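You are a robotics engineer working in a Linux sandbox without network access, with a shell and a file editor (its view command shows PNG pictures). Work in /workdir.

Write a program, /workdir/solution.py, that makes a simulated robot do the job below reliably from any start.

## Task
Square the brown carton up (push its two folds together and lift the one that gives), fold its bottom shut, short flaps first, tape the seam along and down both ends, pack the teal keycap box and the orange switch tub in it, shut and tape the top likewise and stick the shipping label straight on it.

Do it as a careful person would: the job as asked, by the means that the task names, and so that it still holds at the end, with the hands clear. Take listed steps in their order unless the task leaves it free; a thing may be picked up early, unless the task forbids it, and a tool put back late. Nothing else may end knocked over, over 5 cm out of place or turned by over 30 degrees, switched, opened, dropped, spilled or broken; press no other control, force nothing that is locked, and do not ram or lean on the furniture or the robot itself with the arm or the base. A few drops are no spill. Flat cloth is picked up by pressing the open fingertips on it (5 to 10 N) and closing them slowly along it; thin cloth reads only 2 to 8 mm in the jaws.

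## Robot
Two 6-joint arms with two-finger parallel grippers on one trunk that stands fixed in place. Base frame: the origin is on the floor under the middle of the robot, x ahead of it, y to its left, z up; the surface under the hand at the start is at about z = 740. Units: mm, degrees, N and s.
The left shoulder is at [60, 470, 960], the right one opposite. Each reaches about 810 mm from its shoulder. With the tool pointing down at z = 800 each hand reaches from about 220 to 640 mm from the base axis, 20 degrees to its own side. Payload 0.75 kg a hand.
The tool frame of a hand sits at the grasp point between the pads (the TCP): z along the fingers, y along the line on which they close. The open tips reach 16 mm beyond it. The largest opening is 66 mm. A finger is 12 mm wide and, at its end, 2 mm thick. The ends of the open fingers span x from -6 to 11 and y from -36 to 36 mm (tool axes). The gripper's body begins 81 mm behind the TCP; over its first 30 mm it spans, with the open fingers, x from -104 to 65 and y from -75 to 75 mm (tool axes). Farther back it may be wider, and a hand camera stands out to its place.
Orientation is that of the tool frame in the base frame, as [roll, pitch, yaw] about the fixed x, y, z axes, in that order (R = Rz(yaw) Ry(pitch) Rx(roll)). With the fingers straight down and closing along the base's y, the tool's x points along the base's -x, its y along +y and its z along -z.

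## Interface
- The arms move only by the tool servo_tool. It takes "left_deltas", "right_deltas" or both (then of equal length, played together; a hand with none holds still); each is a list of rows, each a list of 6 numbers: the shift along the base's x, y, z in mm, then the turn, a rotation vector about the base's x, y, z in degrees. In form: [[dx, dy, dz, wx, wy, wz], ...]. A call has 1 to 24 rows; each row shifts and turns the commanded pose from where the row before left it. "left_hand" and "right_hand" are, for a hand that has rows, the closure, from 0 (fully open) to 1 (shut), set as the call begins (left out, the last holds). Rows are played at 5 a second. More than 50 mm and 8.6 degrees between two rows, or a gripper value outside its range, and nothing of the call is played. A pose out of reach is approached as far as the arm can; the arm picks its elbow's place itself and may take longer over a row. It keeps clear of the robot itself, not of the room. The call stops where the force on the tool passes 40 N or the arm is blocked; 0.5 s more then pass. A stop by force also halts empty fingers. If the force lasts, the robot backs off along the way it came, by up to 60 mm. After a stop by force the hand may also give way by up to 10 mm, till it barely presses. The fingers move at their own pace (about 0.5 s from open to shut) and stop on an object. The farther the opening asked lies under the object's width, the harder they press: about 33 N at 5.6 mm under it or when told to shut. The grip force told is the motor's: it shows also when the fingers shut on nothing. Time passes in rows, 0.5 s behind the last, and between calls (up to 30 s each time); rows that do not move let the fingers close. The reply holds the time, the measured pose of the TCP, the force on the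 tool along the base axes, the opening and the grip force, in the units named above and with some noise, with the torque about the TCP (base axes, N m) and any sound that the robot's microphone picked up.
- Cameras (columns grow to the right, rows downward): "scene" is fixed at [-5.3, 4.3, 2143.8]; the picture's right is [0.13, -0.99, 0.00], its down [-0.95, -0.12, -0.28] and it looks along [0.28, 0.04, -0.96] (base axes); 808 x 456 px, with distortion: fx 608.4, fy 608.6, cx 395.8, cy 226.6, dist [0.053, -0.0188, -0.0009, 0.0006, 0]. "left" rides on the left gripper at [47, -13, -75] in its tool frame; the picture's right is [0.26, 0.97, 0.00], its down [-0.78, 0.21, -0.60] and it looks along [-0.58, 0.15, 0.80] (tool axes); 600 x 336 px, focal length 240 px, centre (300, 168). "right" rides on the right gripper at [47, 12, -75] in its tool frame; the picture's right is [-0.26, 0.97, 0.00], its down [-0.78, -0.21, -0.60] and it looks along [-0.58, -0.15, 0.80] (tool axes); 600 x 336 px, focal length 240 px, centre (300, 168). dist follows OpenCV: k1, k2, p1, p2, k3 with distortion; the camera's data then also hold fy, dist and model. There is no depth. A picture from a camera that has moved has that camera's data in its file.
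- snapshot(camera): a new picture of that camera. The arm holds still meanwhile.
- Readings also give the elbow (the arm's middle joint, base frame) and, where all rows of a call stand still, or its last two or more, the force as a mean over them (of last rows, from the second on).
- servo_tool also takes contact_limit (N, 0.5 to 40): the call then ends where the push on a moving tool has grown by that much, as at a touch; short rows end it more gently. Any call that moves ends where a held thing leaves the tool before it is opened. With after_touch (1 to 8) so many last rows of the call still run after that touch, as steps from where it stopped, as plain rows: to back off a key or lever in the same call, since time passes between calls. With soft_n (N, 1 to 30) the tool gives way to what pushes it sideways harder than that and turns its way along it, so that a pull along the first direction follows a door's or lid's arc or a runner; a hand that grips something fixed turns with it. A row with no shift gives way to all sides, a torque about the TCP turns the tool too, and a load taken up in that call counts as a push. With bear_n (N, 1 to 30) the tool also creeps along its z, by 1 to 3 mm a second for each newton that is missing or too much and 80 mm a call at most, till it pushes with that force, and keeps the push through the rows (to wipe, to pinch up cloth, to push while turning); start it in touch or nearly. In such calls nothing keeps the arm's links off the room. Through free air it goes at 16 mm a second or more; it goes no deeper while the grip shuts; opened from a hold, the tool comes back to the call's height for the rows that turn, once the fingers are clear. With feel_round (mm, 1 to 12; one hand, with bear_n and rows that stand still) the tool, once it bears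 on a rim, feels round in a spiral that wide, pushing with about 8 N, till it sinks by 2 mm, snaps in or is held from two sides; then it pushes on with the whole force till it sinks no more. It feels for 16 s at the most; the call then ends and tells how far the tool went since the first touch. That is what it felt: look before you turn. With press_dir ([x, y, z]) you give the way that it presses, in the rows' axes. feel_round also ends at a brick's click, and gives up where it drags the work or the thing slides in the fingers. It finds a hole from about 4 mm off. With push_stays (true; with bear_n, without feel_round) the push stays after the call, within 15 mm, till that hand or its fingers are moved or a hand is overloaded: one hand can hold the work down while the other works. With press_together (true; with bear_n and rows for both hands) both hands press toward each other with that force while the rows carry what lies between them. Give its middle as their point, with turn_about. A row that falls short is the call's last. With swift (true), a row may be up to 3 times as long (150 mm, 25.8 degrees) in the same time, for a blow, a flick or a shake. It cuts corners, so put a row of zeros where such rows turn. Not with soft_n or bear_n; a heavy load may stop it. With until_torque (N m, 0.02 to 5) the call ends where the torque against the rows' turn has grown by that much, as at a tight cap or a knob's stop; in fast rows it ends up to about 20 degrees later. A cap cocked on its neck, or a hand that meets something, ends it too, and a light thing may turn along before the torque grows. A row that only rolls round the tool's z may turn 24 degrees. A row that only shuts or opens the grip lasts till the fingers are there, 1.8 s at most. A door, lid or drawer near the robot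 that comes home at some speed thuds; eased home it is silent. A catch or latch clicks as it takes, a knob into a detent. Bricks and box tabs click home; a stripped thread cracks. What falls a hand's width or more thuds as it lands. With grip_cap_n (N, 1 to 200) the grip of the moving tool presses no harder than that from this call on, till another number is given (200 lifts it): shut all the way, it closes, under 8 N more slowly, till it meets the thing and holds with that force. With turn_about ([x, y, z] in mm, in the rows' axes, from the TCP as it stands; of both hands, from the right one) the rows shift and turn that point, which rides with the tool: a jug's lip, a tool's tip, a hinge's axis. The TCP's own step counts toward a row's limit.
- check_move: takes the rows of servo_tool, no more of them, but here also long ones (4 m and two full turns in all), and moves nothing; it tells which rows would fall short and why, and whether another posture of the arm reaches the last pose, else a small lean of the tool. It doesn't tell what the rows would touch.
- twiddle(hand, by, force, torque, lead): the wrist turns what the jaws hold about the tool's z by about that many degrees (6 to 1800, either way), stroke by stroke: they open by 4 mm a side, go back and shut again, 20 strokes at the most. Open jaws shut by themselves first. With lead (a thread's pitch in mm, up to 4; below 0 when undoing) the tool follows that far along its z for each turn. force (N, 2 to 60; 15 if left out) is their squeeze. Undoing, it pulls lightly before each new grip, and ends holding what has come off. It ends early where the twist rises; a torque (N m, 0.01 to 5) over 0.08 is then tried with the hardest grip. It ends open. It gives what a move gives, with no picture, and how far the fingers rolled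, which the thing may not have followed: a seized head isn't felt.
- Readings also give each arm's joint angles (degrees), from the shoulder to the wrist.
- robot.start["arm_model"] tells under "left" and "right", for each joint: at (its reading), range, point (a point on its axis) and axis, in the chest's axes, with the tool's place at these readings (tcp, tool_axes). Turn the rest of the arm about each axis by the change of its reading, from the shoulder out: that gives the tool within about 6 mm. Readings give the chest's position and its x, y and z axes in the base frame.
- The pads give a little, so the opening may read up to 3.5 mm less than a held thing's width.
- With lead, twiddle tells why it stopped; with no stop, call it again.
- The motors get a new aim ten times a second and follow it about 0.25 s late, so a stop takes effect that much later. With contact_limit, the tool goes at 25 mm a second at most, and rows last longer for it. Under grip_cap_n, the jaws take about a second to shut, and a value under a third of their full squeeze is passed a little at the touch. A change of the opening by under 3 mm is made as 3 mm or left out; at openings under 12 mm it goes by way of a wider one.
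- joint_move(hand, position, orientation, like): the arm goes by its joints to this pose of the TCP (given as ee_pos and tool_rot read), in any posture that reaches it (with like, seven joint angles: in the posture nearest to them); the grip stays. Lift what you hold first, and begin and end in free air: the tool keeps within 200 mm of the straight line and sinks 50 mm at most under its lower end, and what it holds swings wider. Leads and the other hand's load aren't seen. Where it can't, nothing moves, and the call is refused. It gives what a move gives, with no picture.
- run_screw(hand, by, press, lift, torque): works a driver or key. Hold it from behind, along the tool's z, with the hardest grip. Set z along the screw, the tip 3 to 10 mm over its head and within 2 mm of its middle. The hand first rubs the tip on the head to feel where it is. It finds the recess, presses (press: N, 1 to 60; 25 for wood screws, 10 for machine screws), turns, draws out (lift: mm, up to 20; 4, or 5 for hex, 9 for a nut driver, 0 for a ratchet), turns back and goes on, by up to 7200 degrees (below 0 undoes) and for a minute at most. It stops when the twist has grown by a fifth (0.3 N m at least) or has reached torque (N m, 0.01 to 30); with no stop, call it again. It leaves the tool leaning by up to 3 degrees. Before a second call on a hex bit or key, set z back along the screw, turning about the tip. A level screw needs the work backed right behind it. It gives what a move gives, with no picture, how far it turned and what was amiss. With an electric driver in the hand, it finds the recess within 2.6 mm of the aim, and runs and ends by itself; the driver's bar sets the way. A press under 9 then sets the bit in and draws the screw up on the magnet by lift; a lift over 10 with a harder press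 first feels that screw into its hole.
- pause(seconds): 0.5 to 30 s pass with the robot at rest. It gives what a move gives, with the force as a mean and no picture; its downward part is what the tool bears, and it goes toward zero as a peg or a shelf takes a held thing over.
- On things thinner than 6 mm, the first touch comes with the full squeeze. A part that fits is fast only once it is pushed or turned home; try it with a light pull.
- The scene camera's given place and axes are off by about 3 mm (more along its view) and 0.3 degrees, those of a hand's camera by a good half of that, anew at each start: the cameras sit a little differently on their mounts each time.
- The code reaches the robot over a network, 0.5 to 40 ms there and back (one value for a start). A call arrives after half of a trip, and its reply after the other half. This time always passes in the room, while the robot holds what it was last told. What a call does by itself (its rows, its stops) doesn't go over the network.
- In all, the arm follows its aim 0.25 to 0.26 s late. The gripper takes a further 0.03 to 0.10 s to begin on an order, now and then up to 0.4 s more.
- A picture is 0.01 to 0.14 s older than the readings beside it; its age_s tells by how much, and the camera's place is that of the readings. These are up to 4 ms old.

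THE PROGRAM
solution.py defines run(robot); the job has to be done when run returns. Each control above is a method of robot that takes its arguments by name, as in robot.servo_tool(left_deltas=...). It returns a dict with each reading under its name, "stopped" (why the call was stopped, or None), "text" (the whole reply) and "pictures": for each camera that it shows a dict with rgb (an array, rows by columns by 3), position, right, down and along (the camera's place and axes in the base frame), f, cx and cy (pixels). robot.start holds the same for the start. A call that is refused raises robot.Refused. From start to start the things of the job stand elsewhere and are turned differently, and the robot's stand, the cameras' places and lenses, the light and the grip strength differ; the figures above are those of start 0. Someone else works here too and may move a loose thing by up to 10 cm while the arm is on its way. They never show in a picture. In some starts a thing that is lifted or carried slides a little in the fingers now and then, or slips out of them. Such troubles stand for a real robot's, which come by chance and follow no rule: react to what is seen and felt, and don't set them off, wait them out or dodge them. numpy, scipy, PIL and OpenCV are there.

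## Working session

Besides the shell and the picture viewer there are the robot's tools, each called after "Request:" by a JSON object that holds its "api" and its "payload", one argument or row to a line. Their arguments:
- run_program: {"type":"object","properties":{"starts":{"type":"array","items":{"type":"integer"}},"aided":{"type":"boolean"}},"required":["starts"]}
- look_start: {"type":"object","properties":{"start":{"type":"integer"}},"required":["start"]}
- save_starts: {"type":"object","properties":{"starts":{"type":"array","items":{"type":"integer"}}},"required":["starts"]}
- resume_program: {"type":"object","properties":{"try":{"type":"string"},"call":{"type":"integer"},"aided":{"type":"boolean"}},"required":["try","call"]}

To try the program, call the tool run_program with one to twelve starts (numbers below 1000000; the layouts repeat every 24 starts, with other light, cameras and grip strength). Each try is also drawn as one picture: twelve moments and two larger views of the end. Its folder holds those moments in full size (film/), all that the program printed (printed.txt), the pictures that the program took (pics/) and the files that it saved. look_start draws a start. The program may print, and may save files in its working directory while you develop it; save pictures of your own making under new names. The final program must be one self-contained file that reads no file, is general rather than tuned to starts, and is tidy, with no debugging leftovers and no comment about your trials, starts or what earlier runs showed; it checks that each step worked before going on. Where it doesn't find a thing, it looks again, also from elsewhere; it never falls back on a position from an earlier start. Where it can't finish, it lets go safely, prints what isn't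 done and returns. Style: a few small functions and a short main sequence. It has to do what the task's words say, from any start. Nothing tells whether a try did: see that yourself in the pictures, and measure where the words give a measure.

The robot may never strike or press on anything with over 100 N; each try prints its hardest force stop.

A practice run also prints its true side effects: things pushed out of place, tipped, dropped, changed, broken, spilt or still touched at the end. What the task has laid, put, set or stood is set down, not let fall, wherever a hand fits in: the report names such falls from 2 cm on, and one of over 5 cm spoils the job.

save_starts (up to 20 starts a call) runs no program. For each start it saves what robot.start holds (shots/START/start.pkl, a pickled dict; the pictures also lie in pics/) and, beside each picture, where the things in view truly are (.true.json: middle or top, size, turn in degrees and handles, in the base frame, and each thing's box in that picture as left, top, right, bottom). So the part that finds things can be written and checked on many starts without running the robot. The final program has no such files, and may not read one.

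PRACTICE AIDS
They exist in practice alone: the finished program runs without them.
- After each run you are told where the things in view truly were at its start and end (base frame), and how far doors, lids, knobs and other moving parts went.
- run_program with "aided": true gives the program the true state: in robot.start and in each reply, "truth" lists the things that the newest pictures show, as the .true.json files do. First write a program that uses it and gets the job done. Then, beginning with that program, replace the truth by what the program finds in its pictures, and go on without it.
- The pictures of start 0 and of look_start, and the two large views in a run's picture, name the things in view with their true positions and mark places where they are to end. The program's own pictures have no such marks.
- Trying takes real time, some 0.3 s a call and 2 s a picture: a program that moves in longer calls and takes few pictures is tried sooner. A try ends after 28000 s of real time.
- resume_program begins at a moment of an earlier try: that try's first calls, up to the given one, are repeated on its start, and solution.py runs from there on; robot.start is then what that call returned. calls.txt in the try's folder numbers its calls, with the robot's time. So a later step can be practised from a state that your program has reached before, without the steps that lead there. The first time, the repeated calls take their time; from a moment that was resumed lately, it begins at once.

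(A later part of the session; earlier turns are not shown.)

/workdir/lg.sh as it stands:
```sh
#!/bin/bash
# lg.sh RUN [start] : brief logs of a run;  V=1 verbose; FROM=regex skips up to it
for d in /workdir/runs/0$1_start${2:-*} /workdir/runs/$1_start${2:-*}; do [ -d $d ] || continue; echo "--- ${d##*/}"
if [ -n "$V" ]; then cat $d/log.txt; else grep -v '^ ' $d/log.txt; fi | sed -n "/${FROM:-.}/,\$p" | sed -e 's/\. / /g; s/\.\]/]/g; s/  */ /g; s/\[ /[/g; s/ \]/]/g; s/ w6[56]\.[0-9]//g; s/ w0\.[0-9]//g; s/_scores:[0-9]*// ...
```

```bash
cd /workdir; cat s2/g_tape.py
```

```text
# ---------------------------------------------------------------- taping

def gun_grasp(slant):
    """The left hand on the tape gun's handle. Fingers that lie slantwise across it are not pried apart so easily."""
    return pose((-38, -17, 15), rot_y(-slant) @ aim(-UP, (0, -1, 0))) @ pose((0, 0, -9))


ROLLER, NOSE, SLANT = vec(142, -51, 30), vec(148, 0, 0), 44
FIRST_GRASP, GUN_GRASP = gun_grasp(0), gun_grasp(SLANT)
GUN_SHAPE = ([(35 + 40 * cos(a), 8 + 40 * sin(a), z, 15) for a in range(0, 360, 36) for z in (14, 44)]
             + [(x, -18, 29, 18) for x in (-140, -110, -80)] + [(142, -51, z, 13) for z in (12, 46)])
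GUN_SIDE = dashed(vec((-37.5, -37.5, 70.5, 148.5, 142, 101, -37.5), (-32.5, 24.5, 24.5, -46.5, -57, -45.5, -32.5), -1),
                  vec((-45, -153, -153, -45), (-29, -29, -8, -8), 12), circle(35, 8, 5, 54)[2:12], circle(35, 8, 4, 37)[2:8])
RISEN = vec(25, -18, 90, 0, 62, -10)  # a posture with the gun hanging high up

NEAR_END, FAR_END = (-1, 1), (1, 56)  # the end walls: which side they are on, and how the gun leans there
LEG = 44  # how far the roller goes down them

# Between the end walls: where the roller is (x, z), how the gun leans, and how hard it presses down.
ONTO_THE_TOP = [(-126, 2, -4, 0), (-126, 26, -4, 0), (-94, 26, -4, 0), (-92, 10, -4, 9)]
ALONG_THE_TOP = [(-75, 9, 0, 12), (-25, 10, 9, 17), (40, 10, 10, 17), (85, 10, 11, 17)]
OFF_THE_TOP = [(100, 10, 22, 13), (112, 12, 42, 3), (133, 4, 56, 0), (133, -19, 56, 0)]


def gun_pose(x, z, lean):
    """The hanging gun in the frame of the carton's top, with its roller at x and z."""
    return tip_at(vec(x, 0, z), aim((0, 1, 0), (-cos(lean), 0, sin(lean))), ROLLER)


WAITING = shifted(gun_pose(-145, 35, -4), (0, 90, 0))
STROKE = np.array([WAITING, *(gun_pose(*at) for at in ((-140, 20, -4), (-125, -50, -14), (40, 12, 8), (130, 0, 66), (130, -50, 66), (150, -50, 35), (155, 30, 10)))])


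def holding_choices(arm):
    """Ways for the open right hand to press both long flaps shut, clear of the gun at the near end.

    The fingers come down well across the seam, so that neither gets in between the flaps, and only then turn."""
    x, tilt, way = combinations((35, 50, 65), (37, 44), (38, 44))
    poses = np.stack([tip_at(vec(x, 0, up), rot_z(np.minimum(way, most)) @ rot_y(180 - tilt))
                      for up, most in ((65, 24), (26, 24), (16, 90), (0, 90), (65, 90))], 1)
    gun = gun_pose(-85, 15, -4)
    return poses[hand_gaps(arm, poses[:, -2:], [block(gun, (-153, -60, 0), (150, 60, 58))] + hand_blocks(gun @ GUN_GRASP, 22), OPEN) > 8]


def holding_margins(rig, tops):
    """The margins of these ways on some tops. The robot stops where the right forearm comes near the hand with the gun."""
    poses = tops[:, None, None] @ holding_choices(rig.right)
    elbow, wrist, _ = chain(-1, joints(-1, poses[:, :, -2:]))
    forearm = apply(inverse(tops)[:, None], np.linspace(elbow, wrist, 8))
    other_hand = [part for at in ((-120, -55, 0), (-120, -15, 0), (-90, 20, -4)) for part in hand_blocks(gun_pose(*at) @ GUN_GRASP, OPEN)]
    return np.minimum(margins(rig, rig.right, poses, opening=OPEN), distances(forearm, other_hand).min((0, 3)) - 66)


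def taping_scores(rig, sites):
    top = rig.carton.top
    needs = [reaching(rig, rig.left, raised(STROKE, top)[None] @ GUN_GRASP, held=in_tool(GUN_GRASP, GUN_SHAPE), opening=22),
             lambda sites: holding_margins(rig, raised(sites, top))]
    return site_scores(sites, needs, crampedness(rig, sites) + remoteness(sites, 395, 30, 46, 6))


def rising_way(rig, place, grasp=GUN_GRASP):
    """Poses in which the left hand lets the gun turn slantwise in its fingers, and then those in which it swings it upright.

    The gun's nose stays on the table until it nearly hangs."""
    shares = np.linspace(0, 1, 7)
    tipped = place @ tip_at(NOSE, rot_y(SLANT * shares), NOSE)
    slanting = tipped @ stepped(FIRST_GRASP, difference(FIRST_GRASP, grasp) * shares[:, None])
    way = -np.sign(joints(1, slanting[0])[5])
    x, y, yaw, tilt = np.linspace((*origin(tipped[-1])[:2], yaw_of(place), SLANT),
                                  (rig.edge / 2 + 290, 415 - 10 * way, 125 * way - 8, 65), 9)[1:].T
    swinging = pose(vec(x, y, TABLE + NOSE[0] * sin(tilt) - 2), rot_z(yaw) @ rot_y(tilt)) @ grasp
    return list(slanting), [*swinging, shifted(swinging[-1], (-40, 0, 200)), forward(1, RISEN)]


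def hold_gun(rig, grasp):
    rig.gun_grasp = grasp
    rig.left.hold(in_tool(grasp, GUN_SHAPE), 4.0, apply(inverse(grasp), (20, 0, 28)), apply(inverse(grasp), ROLLER))


def take_gun(rig):
    arm = rig.left

    def plan(place):
        twists = np.arange(-14, 15, 2)
        choices = place @ pose(origin(FIRST_GRASP), rot_z(twists) @ FIRST_GRASP[:3, :3])
        return [choices[(np.abs(twists) + 99 * (arm.room(arm.joints(choices)) < 6)).argmin()]]

    grasp, = approach(rig, arm, GUN, plan)
    rig.move({arm: raised(grasp, 45)}, grips={arm: 50})
    rig.settle(arm)
    rig.move({arm: grasp}, step=10)
    rig.grip({arm: 0})
    check_grip(arm, GUN, 22)
    hold_gun(rig, GUN_GRASP)
    del rig.places[GUN]
    rig.gun_home = grasp @ inverse(FIRST_GRASP)
    slanting, swinging = rising_way(rig, rig.gun_home)
    rig.follow({arm: slanting}, step=10, grip_cap_n=6)
    rig.move({arm: arm.target}, grip_cap_n=200)
    rig.follow({arm: swinging}, step=20, turn=5, batch=12)
    check_grip(arm, GUN, 22)


def put_gun_back(rig):
    """Lay the tape gun back where it was taken from, if it was."""
    arm = rig.left
    if rig.gun_home is None:
        return
    park(rig, rig.right)
    if len(arm.held):
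        way = np.concatenate(rising_way(rig, rig.gun_home, rig.gun_grasp))
        if origin(arm.pose)[1] < 300:
            travel(rig, {arm: way[-1]})
        rig.follow({arm: list(way[norm(origin(way) - origin(arm.pose)).argmin()::-1])}, step=15, turn=4, batch=12, grip_cap_n=200)
        arm.hold()
    rig.places[GUN], rig.gun_home = rig.gun_home, None
    rig.grip({arm: 50})
    rig.move({arm: raised(arm.target, 100)})


def fit_gun(hand_pose, views):
    """The hand's pose on the gun, which may have slid and turned in the fingers, and how well that fits the views."""
    def grasps(p):
        return pose(origin(GUN_GRASP) + p[..., 3:], rot_y(-p[..., 0]) @ rot_x(p[..., 1]) @ rot_z(p[..., 2]) @ GUN_GRASP[:3, :3])

    def model(p):
        return placed(hand_pose @ inverse(grasps(p)), GUN_SIDE), None

    fits = [fit(views, model, (turn, 0, 0, 0, 0, 0), (12, 5, 4, 12, 8, 12), ((0, 3, 4, 5), range(6))) for turn in (-25, -10, 5)]
    best, quality = max(fits, key=lambda found: found[1])
    return grasps(best), quality


def measure_gun(rig):
    """Where the hand is on the hanging gun, as the other hand's camera shows it."""
    arm, frame = rig.left, rig.carton.frame
    travel(rig, {arm: frame @ WAITING @ GUN_GRASP})
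    gun, views = arm.pose @ inverse(GUN_GRASP), []
    for ways in (range(140, 161, 5), range(80, 101, 5)):
        views += views_from(rig, {rig.right: vantage(rig, rig.right, apply(gun, (40, 0, 29)), 270, (55, 65, 75), ways)})[1:]
    grasp, quality = fit_gun(arm.pose, views)
    gun_note(rig, grasp, quality)  # DEV
    if quality < 0.2:
        raise Failed("the tape gun does not show in the hand")
    hold_gun(rig, grasp)


def hold_flaps(rig):
    """Press both long flaps shut with the open right hand."""
    arm, carton = rig.right, rig.carton
    above, *landing, T, _ = carton.frame @ holding_choices(arm)[pick_best(arm, holding_margins(rig, carton.frame[None])[0])]
    travel(rig, {arm: above}, OPEN)
    rig.move({arm: raised(above, -10)})
    rig.settle(arm)
    rig.follow({arm: [(down, -3 * UP) for down in landing]}, step=6, turn=4)
    rig.move({arm: (T, -24 * UP)}, step=6, grips={arm: 60})
    shut = Carton(carton.frame, carton.top, carton.skew, [90] * 4).sought([View(rig), View(rig, arm), View(rig, rig.left)])
    if not shut or abs(origin(arm.pose)[2] - origin(T)[2]) > 10:
        raise Failed("the long flaps do not press shut")
    lengthwise = apply(inverse(carton.frame), origin(shut.frame))[0]  # the hands hide the ends, so this shows poorly
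    carton.frame = shut.frame @ pose((-np.clip(0.8 * lengthwise, -10, 10), 0, 0))
    return T


def press(rig, arm, points, obstacles, force, tilts=(10, 20, 30, 40)):
    """Press on some points in turn with the shut fingertips, and stay on the last."""
    axes = best_axes(rig, arm, lambda axes: [tip_at(point + up * UP, axes) for up in (0, 40) for point in points[::3]],
                     [obstacles] * 2 * len(points[::3]), tilts)
    travel(rig, {arm: tip_at(points[0] + 40 * UP, axes)}, 0)
    for point in points:
        rig.follow({arm: [raised(arm.target, 15)] * (point is not points[0]) + [tip_at(point + 12 * UP, axes)]})
        rig.move({arm: (tip_at(point, axes), -force * UP)}, step=6)


class Roller:
    """Leads the roller of the gun in the left hand over the carton. Tape only sticks where it presses with some 5 N.

    Pushing on an end wall pries the gun askew in the fingers. Their opening tells how far, and the hand makes up for it."""

    def __init__(self, rig):
        self.rig, self.snug, self.shift = rig, rig.left.opening, 0

    def grasp(self, side):
        pried = side * np.interp(self.rig.left.opening - self.snug, (0.1, 0.5, 1.2, 2.4, 4), (0, 3.5, 6.5, 9, 11))
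        return pose(origin(self.rig.gun_grasp), rot_z(pried) @ self.rig.gun_grasp[:3, :3])

    def place(self, side=0):
        return apply(inverse(self.rig.carton.frame) @ self.rig.left.pose @ inverse(self.grasp(side)), ROLLER) - (self.shift, 0, 0)

    def lead(self, x, z, lean, down=0, onward=0, step=6, side=0):
        """Go to a place and push down and along the seam. Returns where the roller has come to."""
        rig = self.rig
        rig.heard = ""
        rig.move({rig.left: pushing(rig.carton.frame, gun_pose(x + self.shift, z, lean) @ self.grasp(side), onward, 0, -down)}, step=step)
        tape_note(rig, self.grasp(side), (round(x), z, lean, down, float(onward), rig.heard))  # DEV
        return self.place(side)

    def press_wall(self, side, lean, z, push):
        """Roll along an end wall. Returns what was heard."""
        self.lead(side * np.clip(side * self.place(side)[0], 110, 128), z, lean, onward=-side * push, side=side)
        return self.rig.heard

    def catch(self, end, heights):
        """Rub on an end wall, harder and harder, until tape is heard to come off the roll. Returns a push that will do."""
        for _ in range(3):
            before = self.place(end[0])[0]
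            if "rip" in self.press_wall(*end, heights[0], 4):
                return 5.5
            if abs(self.place(end[0])[0] - before) < 2:
                break
        for push in (4, 5, 6, 7):
            if any("rip" in self.press_wall(*end, z, push) for z in heights):
                return max(push + 0.5, 5.5)
        raise Failed("the tape does not catch on the carton")


def tape_near_end(roller):
    roller.lead(-140, 20, -4, step=15)
    if roller.lead(-130, -LEG, -4, step=15)[2] > 15 - LEG:
        raise Failed("the tape gun does not get down beside the carton")
    push = roller.catch(NEAR_END, (-LEG, 18 - LEG))
    for z in (-LEG, -28, -14):
        roller.press_wall(*NEAR_END, z, push)
    roller.shift = np.clip(roller.place(-1)[0] + 119, 0, 12)
    roller.press_wall(*NEAR_END, -2, push)
    if [roller.lead(*station) for station in ONTO_THE_TOP][-1][2] < 5:
        raise Failed("the tape gun does not get onto the carton")


def tape_far_end(roller):
    for station in OFF_THE_TOP:
        roller.lead(*station)
    push = roller.catch(FAR_END, (-19, -31))
    for z in (-38, -4 - LEG):
        roller.press_wall(*FAR_END, z, push)
    for lean in (44, 36, 30, 24):
        if "snap" in roller.press_wall(FAR_END[0], lean, -4 - LEG, 4) and lean < 40:
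            break
    roller.lead(150, -LEG, 35, step=10)
    roller.lead(155, 30, 10, step=10)


def run_tape(rig):
    """Lay tape up the near end, along the seam and down the far end, and cut it."""
    (left, right), carton, roller = rig.arms, rig.carton, Roller(rig)
    held = hold_flaps(rig)
    tape_near_end(roller)
    rig.move({right: raised(held, 60)}, step=12)
    park(rig, right)
    for station in ALONG_THE_TOP:
        if abs(roller.lead(*station, onward=1, step=10)[2] - 11) > 11:
            raise Failed("the tape gun runs off the seam")
    carton.flaps[:] = 90
    press(rig, right, [apply(carton.frame, (-50, -45, 0))], carton.blocks(range(4)) + arm_blocks(left), 20, (20, 30, 40, 45))
    stage(rig, 'pinned')  # DEV
    tape_far_end(roller)
    rig.move({right: raised(right.pose, 60)})


def tape_contrast(views, carton):
    """For places up the near end, along the seam and down the far end: how much redder they are than the card beside them."""
    x, z = vec(-109, -109, *range(-90, 91, 20), 109, 109), vec(-27, -14, *[0] * 10, -14, -27)
    points = apply(carton.frame, vec(x[:, None], vec(-10, 10, -58, -48, 48, 58), z[:, None] - 1))
    normals, redder, seen = vec(np.sign(x) * (z < 0), 0, z == 0) @ carton.frame[:3, :3].T, 0, 0
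    for view in views:
        facing = np.maximum((unit(origin(view.pose) - points[:, 0]) * normals).sum(1) - 0.25, 0) * view.sample(view.free, points).min(1)
        red, _, blue = np.moveaxis(np.log(view.sample(cv2.blur(view.rgb, (3, 3)), points) + 1.0), -1, 0)
        redder, seen = redder + facing * ((red - blue)[:, :2].min(1) - np.median((red - blue)[:, 2:], 1)), seen + facing
    log('tape', np.int32(100 * redder / (seen + 1e-9)), np.round(seen[[0, 1, 6, -2, -1]], 1))  # DEV
    return redder / (seen + 1e-9)


def check_tape(rig):
    """Look at both ends, and from further sides if need be: a gleam can hide the tape."""
    frame, contrast = rig.carton.frame, 0
    for ways in ((25, 35, 45), (60, 70), (-10, 0, 10)):
        views = views_from(rig, {arm: vantage(rig, arm, apply(frame, (80 * arm.side, 0, -20)), 350, (45, 55),
                                              yaw_of(frame) + 90 + 90 * arm.side + vec(*ways)) for arm in rig.arms})
        rig.carton = rig.carton.sought(views) or rig.carton
        contrast = np.maximum(contrast, tape_contrast(views, rig.carton))
        if contrast.min() > 0.1:
            return
    raise Failed("the tape does not cover the seam and both ends")


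def tape_seam(rig):
    fold_long_flaps(rig)
    bring(rig, slide_shut, taping_scores, range(32, 57, 4))
    park(rig, rig.right)
    take_gun(rig)
    measure_gun(rig)
    stage(rig, 'measured')  # DEV
    run_tape(rig)
    put_gun_back(rig)
    check_tape(rig)


# ---------------------------------------------------------------- turning the carton over and packing it

TURNS = np.r_[[0] * 4, np.linspace(0, 180, 9), 180, 180]
TURNING_WAY = pose(vec(0, 0, np.r_[108, 138, 155, 170, [175] * 9, 74, 60]), rot_y(-TURNS))  # frames of the carton's middle


def side_pose(side, gap, spin, tilt):
    """An open hand against a long wall, in a frame in the middle of the carton."""
    return tip_at(vec(0, side * (75 + gap), 0), rot_y(spin) @ aim((0, -side, 0), (1, 0, 0)) @ rot_y(tilt))


def turning_choices(side):
    spin, tilt = combinations(range(0, 360, 15), (-12, 12))
    stations = [(0, 40, 120), (0, 40, 0), *((i, 0, 0) for i in range(0, len(TURNS), 2)), (-1, 40, 0), (-1, 40, 120)]
    return np.stack([raised(TURNING_WAY[i], up) @ side_pose(side, gap, spin, tilt * cos(TURNS[i])) for i, gap, up in stations], 1), spin, tilt


def turning_scores(rig, sites):
    needs = [reaching(rig, arm, turning_choices(arm.side)[0], opening=OPEN) for arm in rig.arms]
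    return site_scores(sites, needs, crampedness(rig, sites, 120) + remoteness(sites, 385, 30, 8, 3))


def turn_over(rig):
    """Take the upside-down carton between both hands by its long walls and turn it end over end."""
    if rig.carton.top == UPRIGHT:
        return
    bring(rig, slide_shut, turning_scores, range(-10, 21, 5))
    site, holds = raised(rig.carton.frame, -UPSIDE_DOWN), {}
    for arm in rig.arms:
        choices, spins, tilts = turning_choices(arm.side)
        best = best_of(rig, arm, site @ choices, (), OPEN)
        holds[arm] = spins[best], tilts[best]

    def both(i, gap=0, push=0, up=0):
        return {arm: pushing(site, raised(TURNING_WAY[i], up) @ side_pose(arm.side, gap, spin, tilt * cos(TURNS[i])), 0, -arm.side * push, 0)
                for arm, (spin, tilt) in holds.items()}

    travel(rig, poses_of(both(0, 40, up=120)), OPEN)
    rig.follow(together([both(0, 35), both(0, 8)]))
    rig.follow(together([both(0), both(0, push=11)]), step=5)
    rig.follow(together([both(i, push=11) for i in range(1, len(TURNS) - 1)]), step=15, turn=6, batch=12)
    rig.follow(together([both(-1, push=11), both(-1, 6, up=2)]), step=5)
    rig.follow(together([both(-1, 40, up=2), both(-1, 40, up=120)]), step=15)
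    rig.carton = Carton(site, UPRIGHT)
    observe(rig)


def spread_long_flaps(rig):
    for _ in range(3):
        if rig.carton.flaps[[LEFT, RIGHT]].max() < -25:
            return
        push_flaps(rig, [Spreading(rig, rig.left, LEFT), Spreading(rig, rig.right, RIGHT)])
        observe(rig)
    raise Failed("the long flaps do not stay spread")


def pack(rig, name):
    floor = raised(rig.carton.frame, 10 - UPRIGHT)
    if name == KEYCAPS:
        y, goals = -24, [pose((x, 0, 3), rot_x(-8) @ rot_z(turn)) for x in (-20, 0, 20) for turn in (0, 180)]
    else:
        y, goals = 38, [pose((x, 0, 0), rot_z(turn)) for x in (-25, 0, 25) for turn in range(0, 360, 15)]
    carry(rig, rig.right, name, floor @ shifted(np.array(goals), (0, y, 0)), 120 * UP - y * floor[:3, 1], spare=10)
    views = observe(rig)
    inside = apply(rig.carton.frame, grid((-95, -68), (95, 68), THINGS[name].patches[0][0, 2] + 5 - UPRIGHT, 4))
    log('inside', name, [16 * np.sum(votes(rig, views, [c], inside) > 0.3) for c in ('teal', 'orange')])  # DEV
    if np.sum(votes(rig, views, THINGS[name].colours[:1], inside) > 0.3) < 20:
        raise Failed(f"the {name} does not show in the carton")
    del rig.places[name]


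# ---------------------------------------------------------------- the label

PARCEL = block(np.eye(4), (-109, -79, -UPRIGHT), (109, 79, 0))
HELD_END = vec(-36, 0, 0)  # in the label's frame; this end hangs over the feeder's edge
LABEL_OUTLINE = dashed(vec((-25, 50, 50, -25), (-38, -38, 38, 38), 0))
LABEL_GOALS = pose((0, 26, 0), rot_z(vec(0, 180)))  # on one long flap, as the leaflet shows it


def pinches(tilt):
    """Choices for the right hand on the label's end. Once off the feeder, the label lies as it would with no tilt."""
    return np.array([tip_at(HELD_END + (0, y, 0), rot_z(turn) @ rot_y(tilt) @ aim((1, 0, 0), (0, 0, spin)))
                     for y, turns in ((0, (-20, 0, 20)), (-22, (20, 35, 50))) for turn in turns for spin in (1, -1)])


def peeling_choices(rig):
    """For each pinch and some tilts: the hand before the label, on it and with it."""
    on = np.stack([pinches(tilt) for tilt in (25, 30, 35)], 1)
    return raised(rig.places[LABEL], 75) @ np.stack([on @ pose((0, 0, -45)), on, shifted(on, (-32, 0, 80))], 2)


def laying_pose(hold, pitch, angle, up=0, back=0):
    """The hand that holds the label's end at some pitch while the other end lies in its place."""
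    return shifted(tip_at(HELD_END, rot_y(pitch), HELD_END) @ hold, (86 - 86 * cos(angle) - back, 0, 86 * sin(angle) + up))


LAYINGS = list(itertools.product(LABEL_GOALS, (30, 38, 46)))


def laying_margins(rig, tops, holds):
    """For some places of the parcel's top and some holds on the label, the margins of each goal and pitch."""
    choices = np.stack([np.stack([goal @ laying_pose(holds, pitch, *at) for at in ((50, 35), (45,), (28,), (10,), (10, 50, 60))], 1)
                        for goal, pitch in LAYINGS], 1)
    above = hand_gaps(rig.right, choices, [PARCEL], 14)
    return np.minimum(margins(rig, rig.right, tops[:, None, None, None] @ choices, opening=14), 4 * above)


def peeling_margins(rig, tops):
    choices = peeling_choices(rig)
    beside = hand_gaps(rig.right, inverse(tops)[:, None, None, None] @ choices, [PARCEL], 14)
    return np.minimum(margins(rig, rig.right, choices, opening=14, but=[LABEL]), beside - 6)


def pinch_margins(rig, tops):
    return np.minimum(peeling_margins(rig, tops).max(2), laying_margins(rig, tops, pinches(0)).max(2))


def labelling_scores(rig, sites):
    here = raised(rig.carton.frame, -UPRIGHT)
    return site_scores(sites, [lambda sites: pinch_margins(rig, raised(sites, UPRIGHT))],
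                       crampedness(rig, sites) + remoteness(sites, *origin(here)[:2], yaw_of(here), 2))


def take_label(rig):
    """Peel the label off its feeder."""
    arm, at, top = rig.right, origin(raised(rig.places[LABEL], 75)), rig.carton.frame[None]
    locate(rig, LABEL, views_from(rig, {arm: vantage(rig, arm, at, 230, (0, 15, 30))}))
    pinch = pick_best(arm, pinch_margins(rig, top)[0])
    before, pinching, peeled = peeling_choices(rig)[pinch, peeling_margins(rig, top)[0, pinch].argmax()]
    travel(rig, {arm: raised(before, 40)}, 22)
    rig.move({arm: before})
    rig.settle(arm)
    rig.move({arm: pinching}, step=6)
    rig.settle(arm)
    rig.grip({arm: 0})
    rig.label_hold = pinches(0)[pinch]
    arm.hold(in_tool(rig.label_hold, [(x, 0, -10, 35) for x in (0, 30)]))
    rig.move({arm: peeled}, step=6, batch=4)


def measure_label(rig):
    """Where the hand is on the label, which sags and may have turned in the fingers."""
    (left, right), hold = rig.arms, rig.label_hold
    label = right.pose @ inverse(hold)
    views = views_from(rig, {left: vantage(rig, left, origin(label), 260, (25, 35, 45), range(-150, -89, 15))})

    def slips(p):
        return tip_at(HELD_END + vec(p[..., 0], p[..., 1], 0), rot_y(p[..., 2]) @ rot_x(p[..., 3]) @ rot_z(p[..., 4]), HELD_END)

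    fits = [fit(views, lambda p: (placed(label @ slips(p), LABEL_OUTLINE), None), (0, 0, sag, 0, 0), (6, 6, 10, 10, 12), [range(5)])
            for sag in (0, 10, 25)]
    best, quality = max(fits, key=lambda found: found[1])
    log('label in hand', best, round(quality, 2))  # DEV
    if quality < 0.2:
        rig.label_hold = None
        right.hold()
        raise Failed("the label does not show in the fingers")
    rig.label_hold = inverse(slips(best * (1, 1, 0, 1, 1))) @ hold
    return best[2]


def lay_label(rig):
    """Lay the label down from its free end, pin it with the other hand and let go."""
    left, right = rig.arms

    def plan():
        return LAYINGS[pick_best(right, laying_margins(rig, rig.carton.frame[None], rig.label_hold[None])[0, 0])]

    def laying(*at):
        return rig.carton.frame @ goal @ laying_pose(rig.label_hold, pitch, *at)

    goal, pitch = plan()
    hover_over_carton(rig, laying(50, 35))
    sag = np.clip(measure_label(rig), 0, 20)
    goal, pitch = plan()
    travel(rig, {right: laying(50, 35)})
    touching = pitch + sag
    rig.move({right: laying(touching, 14)})
    rig.settle(right)
    rig.follow({right: [laying(angle, 0, back) for angle, back in zip(np.linspace(touching, 10, 4), range(4))]}, step=5, batch=4)
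    held, away = right.target, [laying(10, 0, 40), laying(10, 50, 60)]
    rig.label_hold = None
    right.hold()
    press(rig, left, [apply(rig.carton.frame @ goal, (28, 0, 0))], rig.carton.blocks(range(4)) + hand_blocks(held), 8)
    rig.grip({right: 12})
    rig.move({right: away[0]}, step=5)
    rig.move({right: away[1]})
    rig.move({left: raised(left.target, 40)})


def label_on_carton(rig):
    """The label's pose on the carton's top; None if it is not there."""
    views, at = observe(rig), origin(rig.carton.frame)
    return find(rig, views, LABEL, at[:2] - 80, at[:2] + 80, at[2] - 77)


def rub_label(rig, label):
    spots = [(0, 0), (-38, 0), (-38, 26), (0, 26), (38, 26), (38, 0), (38, -26), (0, -26), (-38, -26)]
    park(rig, rig.right)
    press(rig, rig.left, [apply(label, (x, y, 77)) for x, y in spots], rig.carton.blocks(range(4)), 8)
    rig.move({rig.left: raised(rig.left.target, 60)})


def stick_label(rig):
    if rig.label_hold is None and label_on_carton(rig) is None:
        bring(rig, slide_shut, labelling_scores, range(0, 49, 8))
        take_label(rig)
    if rig.label_hold is not None:
        lay_label(rig)
    label = label_on_carton(rig)
    if label is None:
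        raise Failed("the label is not on the carton")
    rub_label(rig, label)
    skew = wrap(yaw_of(label) - yaw_of(rig.carton.frame), 180)
    log('label', origin(inverse(rig.carton.frame) @ label).round(), round(skew, 1))  # DEV
    if abs(skew) > 6:
        print("Not done as asked: the label sits askew.")
```

```bash
cd /workdir; cat s2/b_arm.py s2/c_plan.py s2/h_main.py
```

```text
# ---------------------------------------------------------------- moving the soft arms

SAG = vec(.8, .16, .165, .6, .3, 3.2)  # degrees that a joint yields per N m
PLAY = vec(.25, .08, .32, .22, .15, .28)  # degrees that friction holds a joint back
PLAY_BY_LOAD = vec(0, .08, .055, 0, .05, 0)
OPEN = 66


def camera_pose(data):
    u, _, vt = np.linalg.svd(np.stack([data["right"], data["down"], data["along"]], 1))
    return pose(data["position"], u @ vt)


class Arm:
    """One arm: its readings, its calibration, what it holds and what it was last told."""

    def __init__(self, name, side, reply):
        self.name, self.side = name, side
        self.offsets, self.mount = np.zeros(6), np.eye(4)
        self.trim, self.lean = np.zeros(6), np.zeros(6)
        self.push, self.adrift = np.zeros(3), False
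        self.hold()
        self.read(reply)
        self.aim = self.q
        self.command = self.command_for(self.q)
        self.eye = inverse(self.reading) @ camera_pose(reply["pictures"][name])

    def hold(self, spheres=(), weight=0.0, weight_at=(0, 0, 0), push_at=(0, 0, 0)):
        """Note what the hand holds: its shape, its weight and where it pushes with it (tool frame)."""
        self.held, self.weight, self.weight_at, self.push_at = np.reshape(spheres, (-1, 4)), weight, weight_at, push_at

    def read(self, reply):
        axes = Rotation.from_euler("xyz", reply[self.name + "_tool_rot"], degrees=True).as_matrix()
        self.reading = pose(reply[self.name + "_ee_pos"], axes)
        self.q = joints(self.side, self.reading, reply[self.name + "_joint angles"][5] < 0)
        self.opening = reply[self.name + "_grip_width"]

    @property
    def pose(self):
        return forward(self.side, self.q + self.offsets)

    @property
    def posture(self):
        return self.aim + self.offsets

    @property
    def target(self):
        return forward(self.side, self.posture)

    def joints(self, T):
        return joints(self.side, T, self.aim[4] < 0)

    def room(self, posture):
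        return room(posture - self.offsets)

    def torques(self, q):
        """The torques that the arm's weight, its load and its push put on the joints."""
        elbow, wrist, T = chain(self.side, q + np.array([-np.eye(6), np.eye(6)]) / 2)
        lifting = (7.6 * elbow + 8.1 * wrist + 4.4 * origin(T) + self.weight * apply(T, self.weight_at)) @ UP
        before, after = lifting + apply(T, self.push_at) @ self.push
        return (before - after) / 1000 / np.radians(1)

    def command_for(self, q):
        """The pose to command so that the joints come to read q."""
        self.lean = np.clip(self.lean + (q - self.aim) / 0.3, -1, 1)
        self.aim, torques = q, self.torques(q)
        return forward(self.side, q - SAG * torques + (PLAY + PLAY_BY_LOAD * np.abs(torques)) * self.lean + self.trim)

    def leg(self, T, by_joints, count):
        """Evenly spaced postures on the way to the pose T."""
        if self.room(self.joints(T)) < min(0, room(self.aim) - 1):
            log(self.joints(T))  # DEV
            raise Failed(f"the {self.name} arm does not reach {origin(T).round()}")
        shares = np.linspace(0, 1, count + 1)[:, None]
        if by_joints:
            return self.posture + (self.joints(T) - self.posture) * shares
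        return self.joints(stepped(self.target, difference(self.target, T) * shares))

    def rows_needed(self, T, push, by_joints, step, turn):
        poses = forward(self.side, self.leg(T, by_joints, 6))
        parts = 6 * np.array([difference(a, b) for a, b in zip(poses, poses[1:])])
        return int(max(norm(parts[:, :3]).max() / step, norm(parts[:, 3:]).max() / turn, norm(push - self.push) / 4) + .99)

    def commands(self, T, push, by_joints, count):
        found = []
        for q, self.push in zip(self.leg(T, by_joints, count)[1:], np.linspace(self.push, push, count + 1)[1:]):
            found.append(self.command_for(q - self.offsets))
        return found


class Rig:
    """Both arms, and what is known of the table. All poses given to it are true poses."""

    def __init__(self, robot):
        self.robot = robot
        self.left, self.right = self.arms = Arm("left", 1, robot.start), Arm("right", -1, robot.start)
        self.scene_mount, self.gains = np.eye(4), {}
        self.edge, self.furniture, self.clutter, self.places, self.carton = None, [], None, {}, None
        self.heard, self.gun_home, self.gun_grasp, self.label_hold = "", None, None, None

    def other(self, arm):
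        return self.right if arm is self.left else self.left

    def ask(self, control, **arguments):
        try:
            reply = getattr(self.robot, control)(**arguments)
        except self.robot.Refused as refusal:
            raise Failed(f"the robot refused a move: {refusal}")
        for arm in self.arms:
            arm.read(reply)
        self.heard += reply["text"].partition("heard:")[2].partition("\n")[0]
        note(self, reply, arguments)  # DEV
        return reply

    def wait(self, seconds=0.5):
        self.ask("pause", seconds=seconds)

    def play(self, commands, grips=None, batch=24, **options):
        """Send lists of commanded poses, one pose a row."""
        hands = {arm.name + "_hand": 1 - opening / OPEN for arm, opening in (grips or {}).items()}
        for first in range(0, len(next(iter(commands.values()))), batch):
            rows = {arm: rows_between([arm.command] + poses[first:first + batch]) for arm, poses in commands.items()}
            reply = self.ask("servo_tool", **{arm.name + "_deltas": rows[arm].tolist() for arm in rows}, **hands, **options)
            if reply["stopped"] or "out of reach" in reply["text"]:
                for arm in rows:
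                    arm.command, arm.aim, arm.push, arm.adrift = arm.reading, arm.q, np.zeros(3), True
                why = reply["stopped"] or reply["text"].partition("as far as the arm can: ")[2]
                raise Failed(f"a move fell short: {why.split(';')[0].split(' (the')[0]}")
            for arm in rows:
                for row in rows[arm]:
                    arm.command = stepped(arm.command, row)

    def follow(self, paths, step=25.0, turn=5.0, by_joints=False, **options):
        """Lead the arms through their lists of poses, in straight lines or by their joints.

        A pose may come paired with the force that the tool is to exert there."""
        commands = {arm: [] for arm in paths}
        before = {arm: (arm.aim, arm.push) for arm in paths}
        try:
            for goals in zip(*paths.values()):
                goals = {arm: goal if isinstance(goal, tuple) else (goal, np.zeros(3)) for arm, goal in zip(paths, goals)}
                count = max(1, *(arm.rows_needed(*goal, by_joints, step, turn) for arm, goal in goals.items()))
                for arm, goal in goals.items():
                    commands[arm] += arm.commands(*goal, by_joints, count)
        except Failed:
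            for arm in paths:
                arm.aim, arm.push = before[arm]
            raise
        self.play(commands, **options)

    def move(self, targets, **options):
        self.follow({arm: [goal] for arm, goal in targets.items()}, **options)

    def grip(self, openings):
        self.play({arm: [arm.command] for arm in openings}, openings)

    def settle(self, *arms):
        """In free air, trim the commands until the tools are at their targets."""
        for _ in range(3):
            off = [arm for arm in arms if norm(difference(arm.pose, arm.target) * [1, 1, 1, 1.5, 1.5, 1.5]) > 1.2]
            for arm in off:
                error = np.where(np.abs(arm.aim - arm.q) > 0.08, arm.aim - arm.q, 0)
                arm.lean, arm.trim = np.where(error, np.sign(error), arm.lean), np.clip(arm.trim + error, -1.2, 1.2)
            if off:
                self.play({arm: [arm.command_for(arm.aim)] for arm in off})

    def jump(self, arm, posture):
        """Have the robot itself go to a nearby posture. This passes a straight wrist, and finds the command again after a stop."""
        aim, command = arm.aim, arm.command_for(posture - arm.offsets)
        arm.aim = aim
        self.ask("joint_move", hand=arm.name, position=origin(command).tolist(), like=np.insert(posture, 2, 0).tolist(),
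                 orientation=Rotation.from_matrix(command[:3, :3]).as_euler("xyz", True).tolist())
        arm.aim, arm.command, arm.adrift = posture - arm.offsets, command, False


def rows_between(poses):
    rows = np.array([difference(a, b) for a, b in zip(poses, poses[1:])])
    return np.round(rows / np.maximum(1, np.maximum(norm(rows[:, :3]) / 49.5, norm(rows[:, 3:]) / 8.5))[:, None], 3)


# ---------------------------------------------------------------- keeping clear

TIP = vec(2.5, 0, 16)


def block(T, low, high):
    """An obstacle: the box between two corners in the frame T."""
    return T @ pose(np.add(low, high) / 2), np.abs(np.subtract(high, low)) / 2


def bar(a, b, radius):
    return block(pose(a, aim(b - a, (0.1, 1, 0.2))), (-radius, -radius, -radius), (radius, radius, norm(b - a) + radius))


def hand_blocks(T, opening=0):
    wide = opening / 2 + 22
    return [block(T, (-20, -wide, -73), (20, wide, 0)), block(T, (-22, -77, -97), (22, 77, -71)),
            block(T, (0, -28, -97), (65, 28, -68)), block(T, (-124, -26, -145), (0, 26, -92)),
            block(T, (-42, -42, -230), (42, 42, -97))]


def arm_blocks(arm):
    elbow, wrist, T = chain(arm.side, arm.q + arm.offsets)
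    held = [block(T, sphere[:3] - sphere[3], sphere[:3] + sphere[3]) for sphere in arm.held]
    return [bar(shoulder(arm.side), elbow, 50), bar(elbow, wrist, 40)] + hand_blocks(T, arm.opening) + held


def hand_spheres(arm, opening):
    """Spheres (x, y, z, radius) that cover the hand, but for its fingertips."""
    finger = [(7, 4, -6, 6), (11, 9, -24, 10), (16, 13, -44, 13), (10, 13, -62, 14)]
    spheres = [(i * x, j * (y + opening / 2), z, r) for x, y, z, r in finger for i in (1, -1) for j in (1, -1)]
    spheres += [(x, y, -84, 15) for x in (-9, 9) for y in (-62, -31, 0, 31, 62)]
    spheres += [(30, -13 * arm.side, -85, 10), (51, -13 * arm.side, -82, 14), (-50, 0, -124, 14), (-80, 0, -122, 24),
                (-102, 0, -112, 24), (-12, 0, -120, 36), (0, 0, -160, 42), (0, 0, -200, 42)]
    return np.array(spheres, float)


def distances(points, blocks):
    """How far each point is from the nearest block."""
    least = np.full(points.shape[:-1], 999.0)
    for T, half in blocks:
        x, y, z = np.moveaxis(np.abs((points - origin(T)) @ T[:3, :3]) - half, -1, 0)
        outside = np.sqrt(np.maximum(x, 0) ** 2 + np.maximum(y, 0) ** 2 + np.maximum(z, 0) ** 2)
        least = np.minimum(least, outside + np.minimum(np.maximum(np.maximum(x, y), z), 0))
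    return least


def gaps(arm, q, spheres, blocks, weights=1.0):
    """The least gap that postures leave between the blocks and the forearm or some spheres on the hand."""
    elbow, wrist, T = chain(arm.side, q)
    forearm = distances(np.linspace(wrist, elbow, 6), blocks).min(0) - 35
    return np.minimum(forearm, ((distances(apply(T, spheres[:, :3]), blocks) - spheres[:, 3]) * weights).min(-1))


def surroundings(rig, but=()):
    """The furniture and the things on the table, without the carton."""
    things = [block(T, *box) for name, T in rig.places.items() if name not in but for box in THINGS[name].boxes]
    return rig.furniture + things


def margins(rig, arm, choices, obstacles=(), opening=0, but=(), flipped=False, held=()):
    """For lists of tool poses, how clear each keeps of the joints' ends and of the obstacles, less some for strain.

    obstacles holds a list of further blocks for each of the first poses of a list."""
    q, spheres = joints(arm.side, choices, flipped), np.r_[hand_spheres(arm, opening), np.reshape(held, (-1, 4))]
    weights = np.ones(len(spheres))
    weights[:16] = 90 / (16 - spheres[:16, 2])  # a small gap will do near the fingertips
    score = np.minimum(3 * arm.room(q).min(-1) - 12, 20)
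    reached = (score > -7.5) & (np.abs(np.diff(q, axis=-2)) < 120).all((-1, -2))
    for i, near in itertools.zip_longest(range(choices.shape[-3]), obstacles, fillvalue=[]):
        score[reached] = np.minimum(score[reached], gaps(arm, q[reached, i], spheres, surroundings(rig, but) + near, weights))
    return np.where(reached, score - np.abs(np.abs(q[..., 3:]) - vec(0, 60, 0)).max(-2).sum(-1) / 60, -999)


def hand_gaps(arm, choices, obstacles, opening):
    """For lists of tool poses, how clear the hand itself keeps of some obstacles."""
    spheres = hand_spheres(arm, opening)
    return (distances(apply(choices, spheres[:, :3]), obstacles) - spheres[:, 3]).min((-1, -2))


def pick_best(arm, scores):
    plan_note(arm, scores)  # DEV
    if scores.max() < -40:
        raise Failed(f"the {arm.name} hand cannot get to where it is needed")
    return scores.argmax()


def best_of(rig, arm, choices, *details, cost=0.0):
    """The number of the list of tool poses with the best margin."""
    return pick_best(arm, margins(rig, arm, np.asarray(choices), *details) - cost)


def best_poses(rig, arm, choices, *details, **more):
    return choices[best_of(rig, arm, choices, *details, **more)]


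def tip_at(point, axes, tip=TIP):
    return pose(point - axes @ tip, axes)


def leaning(*tilts):
    """Tool axes that lean every way and are rolled every way."""
    tilt, way, spin = combinations(tilts, range(0, 360, 15), range(0, 360, 30))
    return rot_z(way) @ rot_y(180 - tilt) @ rot_z(spin)


def best_axes(rig, arm, poses_for, obstacles, tilts):
    """The best way to lean the shut hand, for the list of poses that poses_for makes of tool axes."""
    axes = leaning(*tilts)
    return axes[best_of(rig, arm, np.stack(poses_for(axes), 1), obstacles)]


def route(rig, arm, goal, opening):
    """Postures on a short and clear way to a posture, and the gap by which that way is worse than its ends."""
    blocks = surroundings(rig) + arm_blocks(rig.other(arm)) + (rig.carton.blocks() if rig.carton else [])
    spheres = np.r_[hand_spheres(arm, opening), arm.held, [(2, -opening / 2, 10, 7), (2, opening / 2, 10, 7)]]
    start, ends = arm.posture, forward(arm.side, np.array([arm.posture, goal]))
    wanted = min(20, gaps(arm, np.array([start, goal]), spheres, blocks).min() - 1)
    for count, lift, stray in ((1, 0, 0), (30, 120, 0), (60, 220, 12), (150, 280, 30)):
        chance = np.random.default_rng(count)
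        lifted = arm.joints(shifted(ends, chance.uniform((-.3, -.3, 0), (.3, .3, 1), (count, 2, 3)) * lift))
        middle = lifted.mean(1) + chance.normal(0, stray, (count, 6)) * vec(1, 1, 1, .5, .5, .5)
        ways = np.stack(np.broadcast_arrays(start, lifted[:, 0], middle, lifted[:, 1], goal), 1)
        q = np.linspace(ways[:, :-1], ways[:, 1:], 9 if lift else 16)
        clear = gaps(arm, q, spheres, blocks)
        reached = arm.room(q[..., 1:, :]).min((0, 2)) > min(3, arm.room(np.array([start, goal])).min() - 1)
        reached &= q[..., 2].min((0, 2)) > min(start[2], goal[2], 45) - 3
        worst = np.where(reached, clear.min((0, 2)) - wanted, -99)
        cost = np.abs(np.diff(ways, axis=1)).sum(1) @ vec(1, 1, 1, 1, 1, .3) / 20 + np.maximum(25 - clear, 0).mean((0, 2))
        best = (cost - 20 * np.minimum(worst, 0)).argmin()
        if worst[best] >= 0:
            break
    return ways[best, 1:] if lift else [goal], min(worst[best], 0) + max(wanted - 4, 0)


def travel(rig, goals, opening=None):
    """Bring each arm in turn to its pose, round whatever is in the way, and set the fingers meanwhile."""
    waiting = list(goals)
    for _ in range(2 * len(goals)):
        arm = waiting.pop(0)
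        width = opening[arm] if isinstance(opening, dict) else opening
        way, margin = route(rig, arm, arm.joints(goals[arm]), max(width or 0, arm.opening))
        route_note(arm, way, margin)  # DEV
        if margin < -6 or waiting and gaps(arm, way[-1], hand_spheres(arm, OPEN), arm_blocks(waiting[0])) < 10:
            waiting.append(arm)
            continue
        arm.trim = np.zeros(6)
        rig.follow({arm: list(forward(arm.side, np.array(way)))}, by_joints=True, step=40, turn=7.5,
                   grips=None if width is None else {arm: width})
        if arm.adrift:
            rig.jump(arm, arm.posture)
        if not waiting:
            return
    raise Failed(f"the {waiting[0].name} arm finds no clear way")


# ---------------------------------------------------------------- the job

def clear_table(rig):
    for name in sorted((KEYCAPS, TUB), key=lambda name: origin(rig.places[name])[1]):
        persist(rig, set_aside, name)
    park(rig, rig.right)


def fold_flaps(rig):
    tuck_short_flaps(rig)
    fold_long_flaps(rig)


def fill(rig):
    bring_to_folding(rig)
    spread_long_flaps(rig)
    for name in (KEYCAPS, TUB):
        if name in rig.places:
            pack(rig, name)


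STEPS = [(survey, "finding the things"), (clear_table, "making room"), (square_up, "squaring the carton up"),
         (stand_up, "standing it on end"), (fold_flaps, "folding its bottom shut"), (tape_seam, "taping its bottom"),
         (turn_over, "turning it upright"), (fill, "packing it"), (fold_flaps, "folding its top shut"),
         (tape_seam, "taping its top"), (stick_label, "sticking the label on")]


def run(robot):
    rig = Rig(robot)
    for number, (step, _) in enumerate(STEPS):
        try:
            persist(rig, step)
        except Failed as trouble:
            print(f"Stopped because {trouble}. Not done: {', '.join(name for _, name in STEPS[number:])}.")
            break
    with contextlib.suppress(Failed):
        persist(rig, park, look=False)
```

```bash
cd /workdir; W=170 ./lg.sh 100 10 | sed -n '1,200p' | cut -c1-170 | head -90
```

```text
--- 100_start10
furniture 262.0 692.0 738.0
find flat carton m0.83 q0.26 [542 326] 7 err [18.2 -2.8] -0.5
find keycap box m0.67 q0.27 [351 -152] -174 err [-14.6 -1] -0.9
find switch tub m0.75 q0.44 [368 70] -6 err [-5.7 13.2] 0.0
find tape gun m0.76 q0.33 [476 556] 2 err [10.1 2.3] 0.1
find label m0.90 q0.51 [582 71] 18 err [13.2 -2.8] -0.2 gauge [14.1 0.6 0.2] res [5.6 1 0.4 2.8 0.7]
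== survey call 69 t 105 cpu 18 grip 0.2 MB 325
find keycap box m0.57 q0.23 [366 -149] -173 err [-15 -2.3] 0.5
find keycap box m0.54 q0.23 [366 -149] -173 err [-14.9 -2.1] 0.7
TROUBLE set_aside the keycap box is not in the fingers #100 [('set_down', 1161), ('check_grip', 1141)]
find keycap box m0.35 q0.00 [226 -253] -18 err [139.7 -86.1] -18.2
find keycap box m0.74 q0.29 [362 -340] 179 err [3.5 0.7] -0.4
find keycap box m0.62 q0.23 [378 -337] -178 err [-12.7 -2] 1.0
find keycap box m0.62 q0.24 [379 -338] -178 err [-13.5 -1.4] 1.0
find switch tub m0.60 q0.23 [368 71] 0 err [-0.9 0] 0.0
== clear_table call 172 t 216 cpu 22 grip 34.0 MB 325
find flat carton m0.81 q0.26 [534 330] 8 err [-2.8 1.4] 0.1
site squaring [367 85] -100 [15, 18, 11, 11] score 9 here -1037
slide clearance -15.0 29 473 [532 325 8] [457 280 8] [382 235 8] [367 160 0] [382 115 -33] [382 115 -75]
find flat carton m0.91 q0.28 [373 204] 15 err [-0.3 -0.4] 0.5
site squaring [367 85] -100 [15, 18, 11, 11] score 9 here -1052
slide clearance -15.0 16 441 [367 205 15] [367 130 -11] [382 130 -55] [367 85 -100]
find flat carton m0.84 q0.25 [368 195] 17 err [1.9 0.8] 0.7
site squaring [367 85] -100 [15, 18, 11, 11] score 9 here -51
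slide clearance -17.0 35 450 [367 190 17] [367 115 0] [367 40 0] [367 -35 0] [382 -110 0] [412 -50 -41] [367 25 -83]
TROUBLE square_up a move fell short: stopped in row 5 (left hand): the force on the tool passed its limit at 40 N #208 [('slide_flat', 1351), ('drag', 1334)]
find flat carton m0.91 q0.26 [366 193] 18 err [-0.8 0.4] 0.8
site squaring [367 85] -100 [15, 18, 11, 11] score 9 here -54
slide clearance -18.0 35 444 [367 190 18] [367 115 1] [367 40 1] [367 -35 1] [382 -110 1] [412 -50 -40] [367 25 -83]
find flat carton m0.87 q0.28 [350 -21] 43 err [-1.4 -2.2] -0.9
site squaring [367 85] -100 [15, 18, 11, 11] score 9 here -81
slide clearance -37.0 23 296 [352 -20 43] [397 -80 16] [412 -95 -19] [382 -20 -64] [367 55 -100]
TROUBLE square_up a move fell short: stopped in row 3 (left hand): the force on the tool passed its limit at 40 N #239 [('slide_flat', 1351), ('drag', 1334)]
find flat carton m0.89 q0.31 [389 -64] 21 err [-0.6 -2.3] 0.2
site squaring [367 85] -100 [15, 18, 11, 11] score 9 here -1044
slide clearance -5.0 21 62 [382 -65 21] [382 -125 3] [412 -65 -39] [367 10 -82] [367 85 -100]
find flat carton m0.93 q0.30 [401 -108] 12 err [-0.2 0.3] 0.7
site squaring [367 85] -100 [15, 18, 11, 11] score 9 here -1033
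slide clearance 16.0 17 24 [397 -110 12] [412 -80 -30] [367 -5 -73] [367 70 -100]
find flat carton m0.93 q0.32 [355 5] -83 err [1.6 -2.8] -0.8
site squaring [367 85] -100 [15, 18, 11, 11] score 9 here -1014
slide clearance 38.0 6 6 [352 10 -83] [367 85 -100]
find flat carton m0.94 q0.32 [365 86] -100 err [1.5 -2.4] -1.1
site squaring [367 85] -100 [15, 18, 11, 11] score 9 here 6
fold miss [-0.5 0.2] span 374.0
fold miss [-0.1 -0.6] span 358.7
fold miss [-0.4 0.3] span 359.3
gain 12.9
carton #321 P61 q0.30 [408 157 -114 10 45 -3 -2 -1] true [392 148 -114 27 nan 0 nan 0]
lying err [-1 1 -2] 9.299999999999997
== square_up call 322 t 470 cpu 38 grip 34.0 MB 325
carton #337 P64 q0.29 [389 155 67 8 37 -3 2 -1] 
== stand_up call 338 t 505 cpu 41 grip 34.0 MB 325
carton #359 P67 q0.35 [379 159 61 3 66 -3 67 -1] 
site folding [374 50] 26 [16] score 10 here -1016
carton #371 P70 q0.31 [374 52 27 4 66 -2 68 1] 
site folding [374 50] 26 [16] score 10 here 9
carton #406 P73 q0.33 [366 53 24 4 86 51 86 45] 
== fold_flaps call 407 t 612 cpu 48 grip 34.0 MB 325
site taping [398 35] 44 [18, 17] score 9 here -1005
carton #418 P76 q0.33 [395 39 42 0 90 51 85 43] 
site taping [398 35] 44 [18, 17] score 9 here 9
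find tape gun m0.69 q0.38 [479 557] 2 err [-0.6 1.4] 0.4
gun q0.47 [-4.7 3.5 -3.3 0.2 0.1 -0.2] true [-1.1 -3.9 2.6] roller err [1.2 -2.7 2.8]
== measured call 447 t 686 cpu 53 grip 34.0 MB 325
carton #457 P85 q0.30 [400 35 47 0 90 90 90 90] 
== pinned call 480 t 737 cpu 56 grip 34.0 MB 325
TROUBLE tape_seam a move fell short: stopped in row 12 (left hand): the held thing left the tool #497 [('tape_seam', 2032), ('put_gun_back', 1852)]
carton #516 P88 q0.23 [402 36 46 0 90 90 90 90] true [401 35 47 1 90 90 90 90]
site taping [398 35] 44 [18, 17] score 9 here 8
find tape gun m0.68 q0.39 [368 630] -179 err [3.1 4.2] -0.9
find tape gun m0.74 q0.39 [368 633] -179 err [2.5 1.4] -0.8
TROUBLE tape_seam a move fell short: stopped in row 3 (left hand): the force on the tool passed its limit at 40 N #531 [('tape_seam', 2028), ('take_gun', 1829)]
carton #542 P95 q0.23 [402 35 47 0 90 90 90 90] true [401 35 47 1 90 90 90 90]
site taping [398 35] 44 [18, 17] score 9 here 8
find tape gun m0.72 q0.38 [368 632] -179 err [3 1.7] -0.6
TROUBLE tape_seam a move fell short: stopped in row 3 (left hand): the force on the tool passed its limit at 40 N #552 [('tape_seam', 2028), ('take_gun', 1829)]
carton #563 P100 q0.24 [402 35 47 0 90 90 90 90] 
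site taping [398 35] 44 [18, 17] score 9 here 8
find tape gun m0.71 q0.39 [368 632] -179 err [2.8 1.6] -0.7
TROUBLE tape_seam a move fell short: stopped in row 4 (left hand): the force on the tool passed its limit at 40 N #569 [('tape_seam', 2028), ('take_gun', 1827)]
TROUBLE run a move fell short: stopped in row 4 (left hand): the force on the tool passed its limit at 40 N #573 [('tape_seam', 2028), ('take_gun', 1827)]
```

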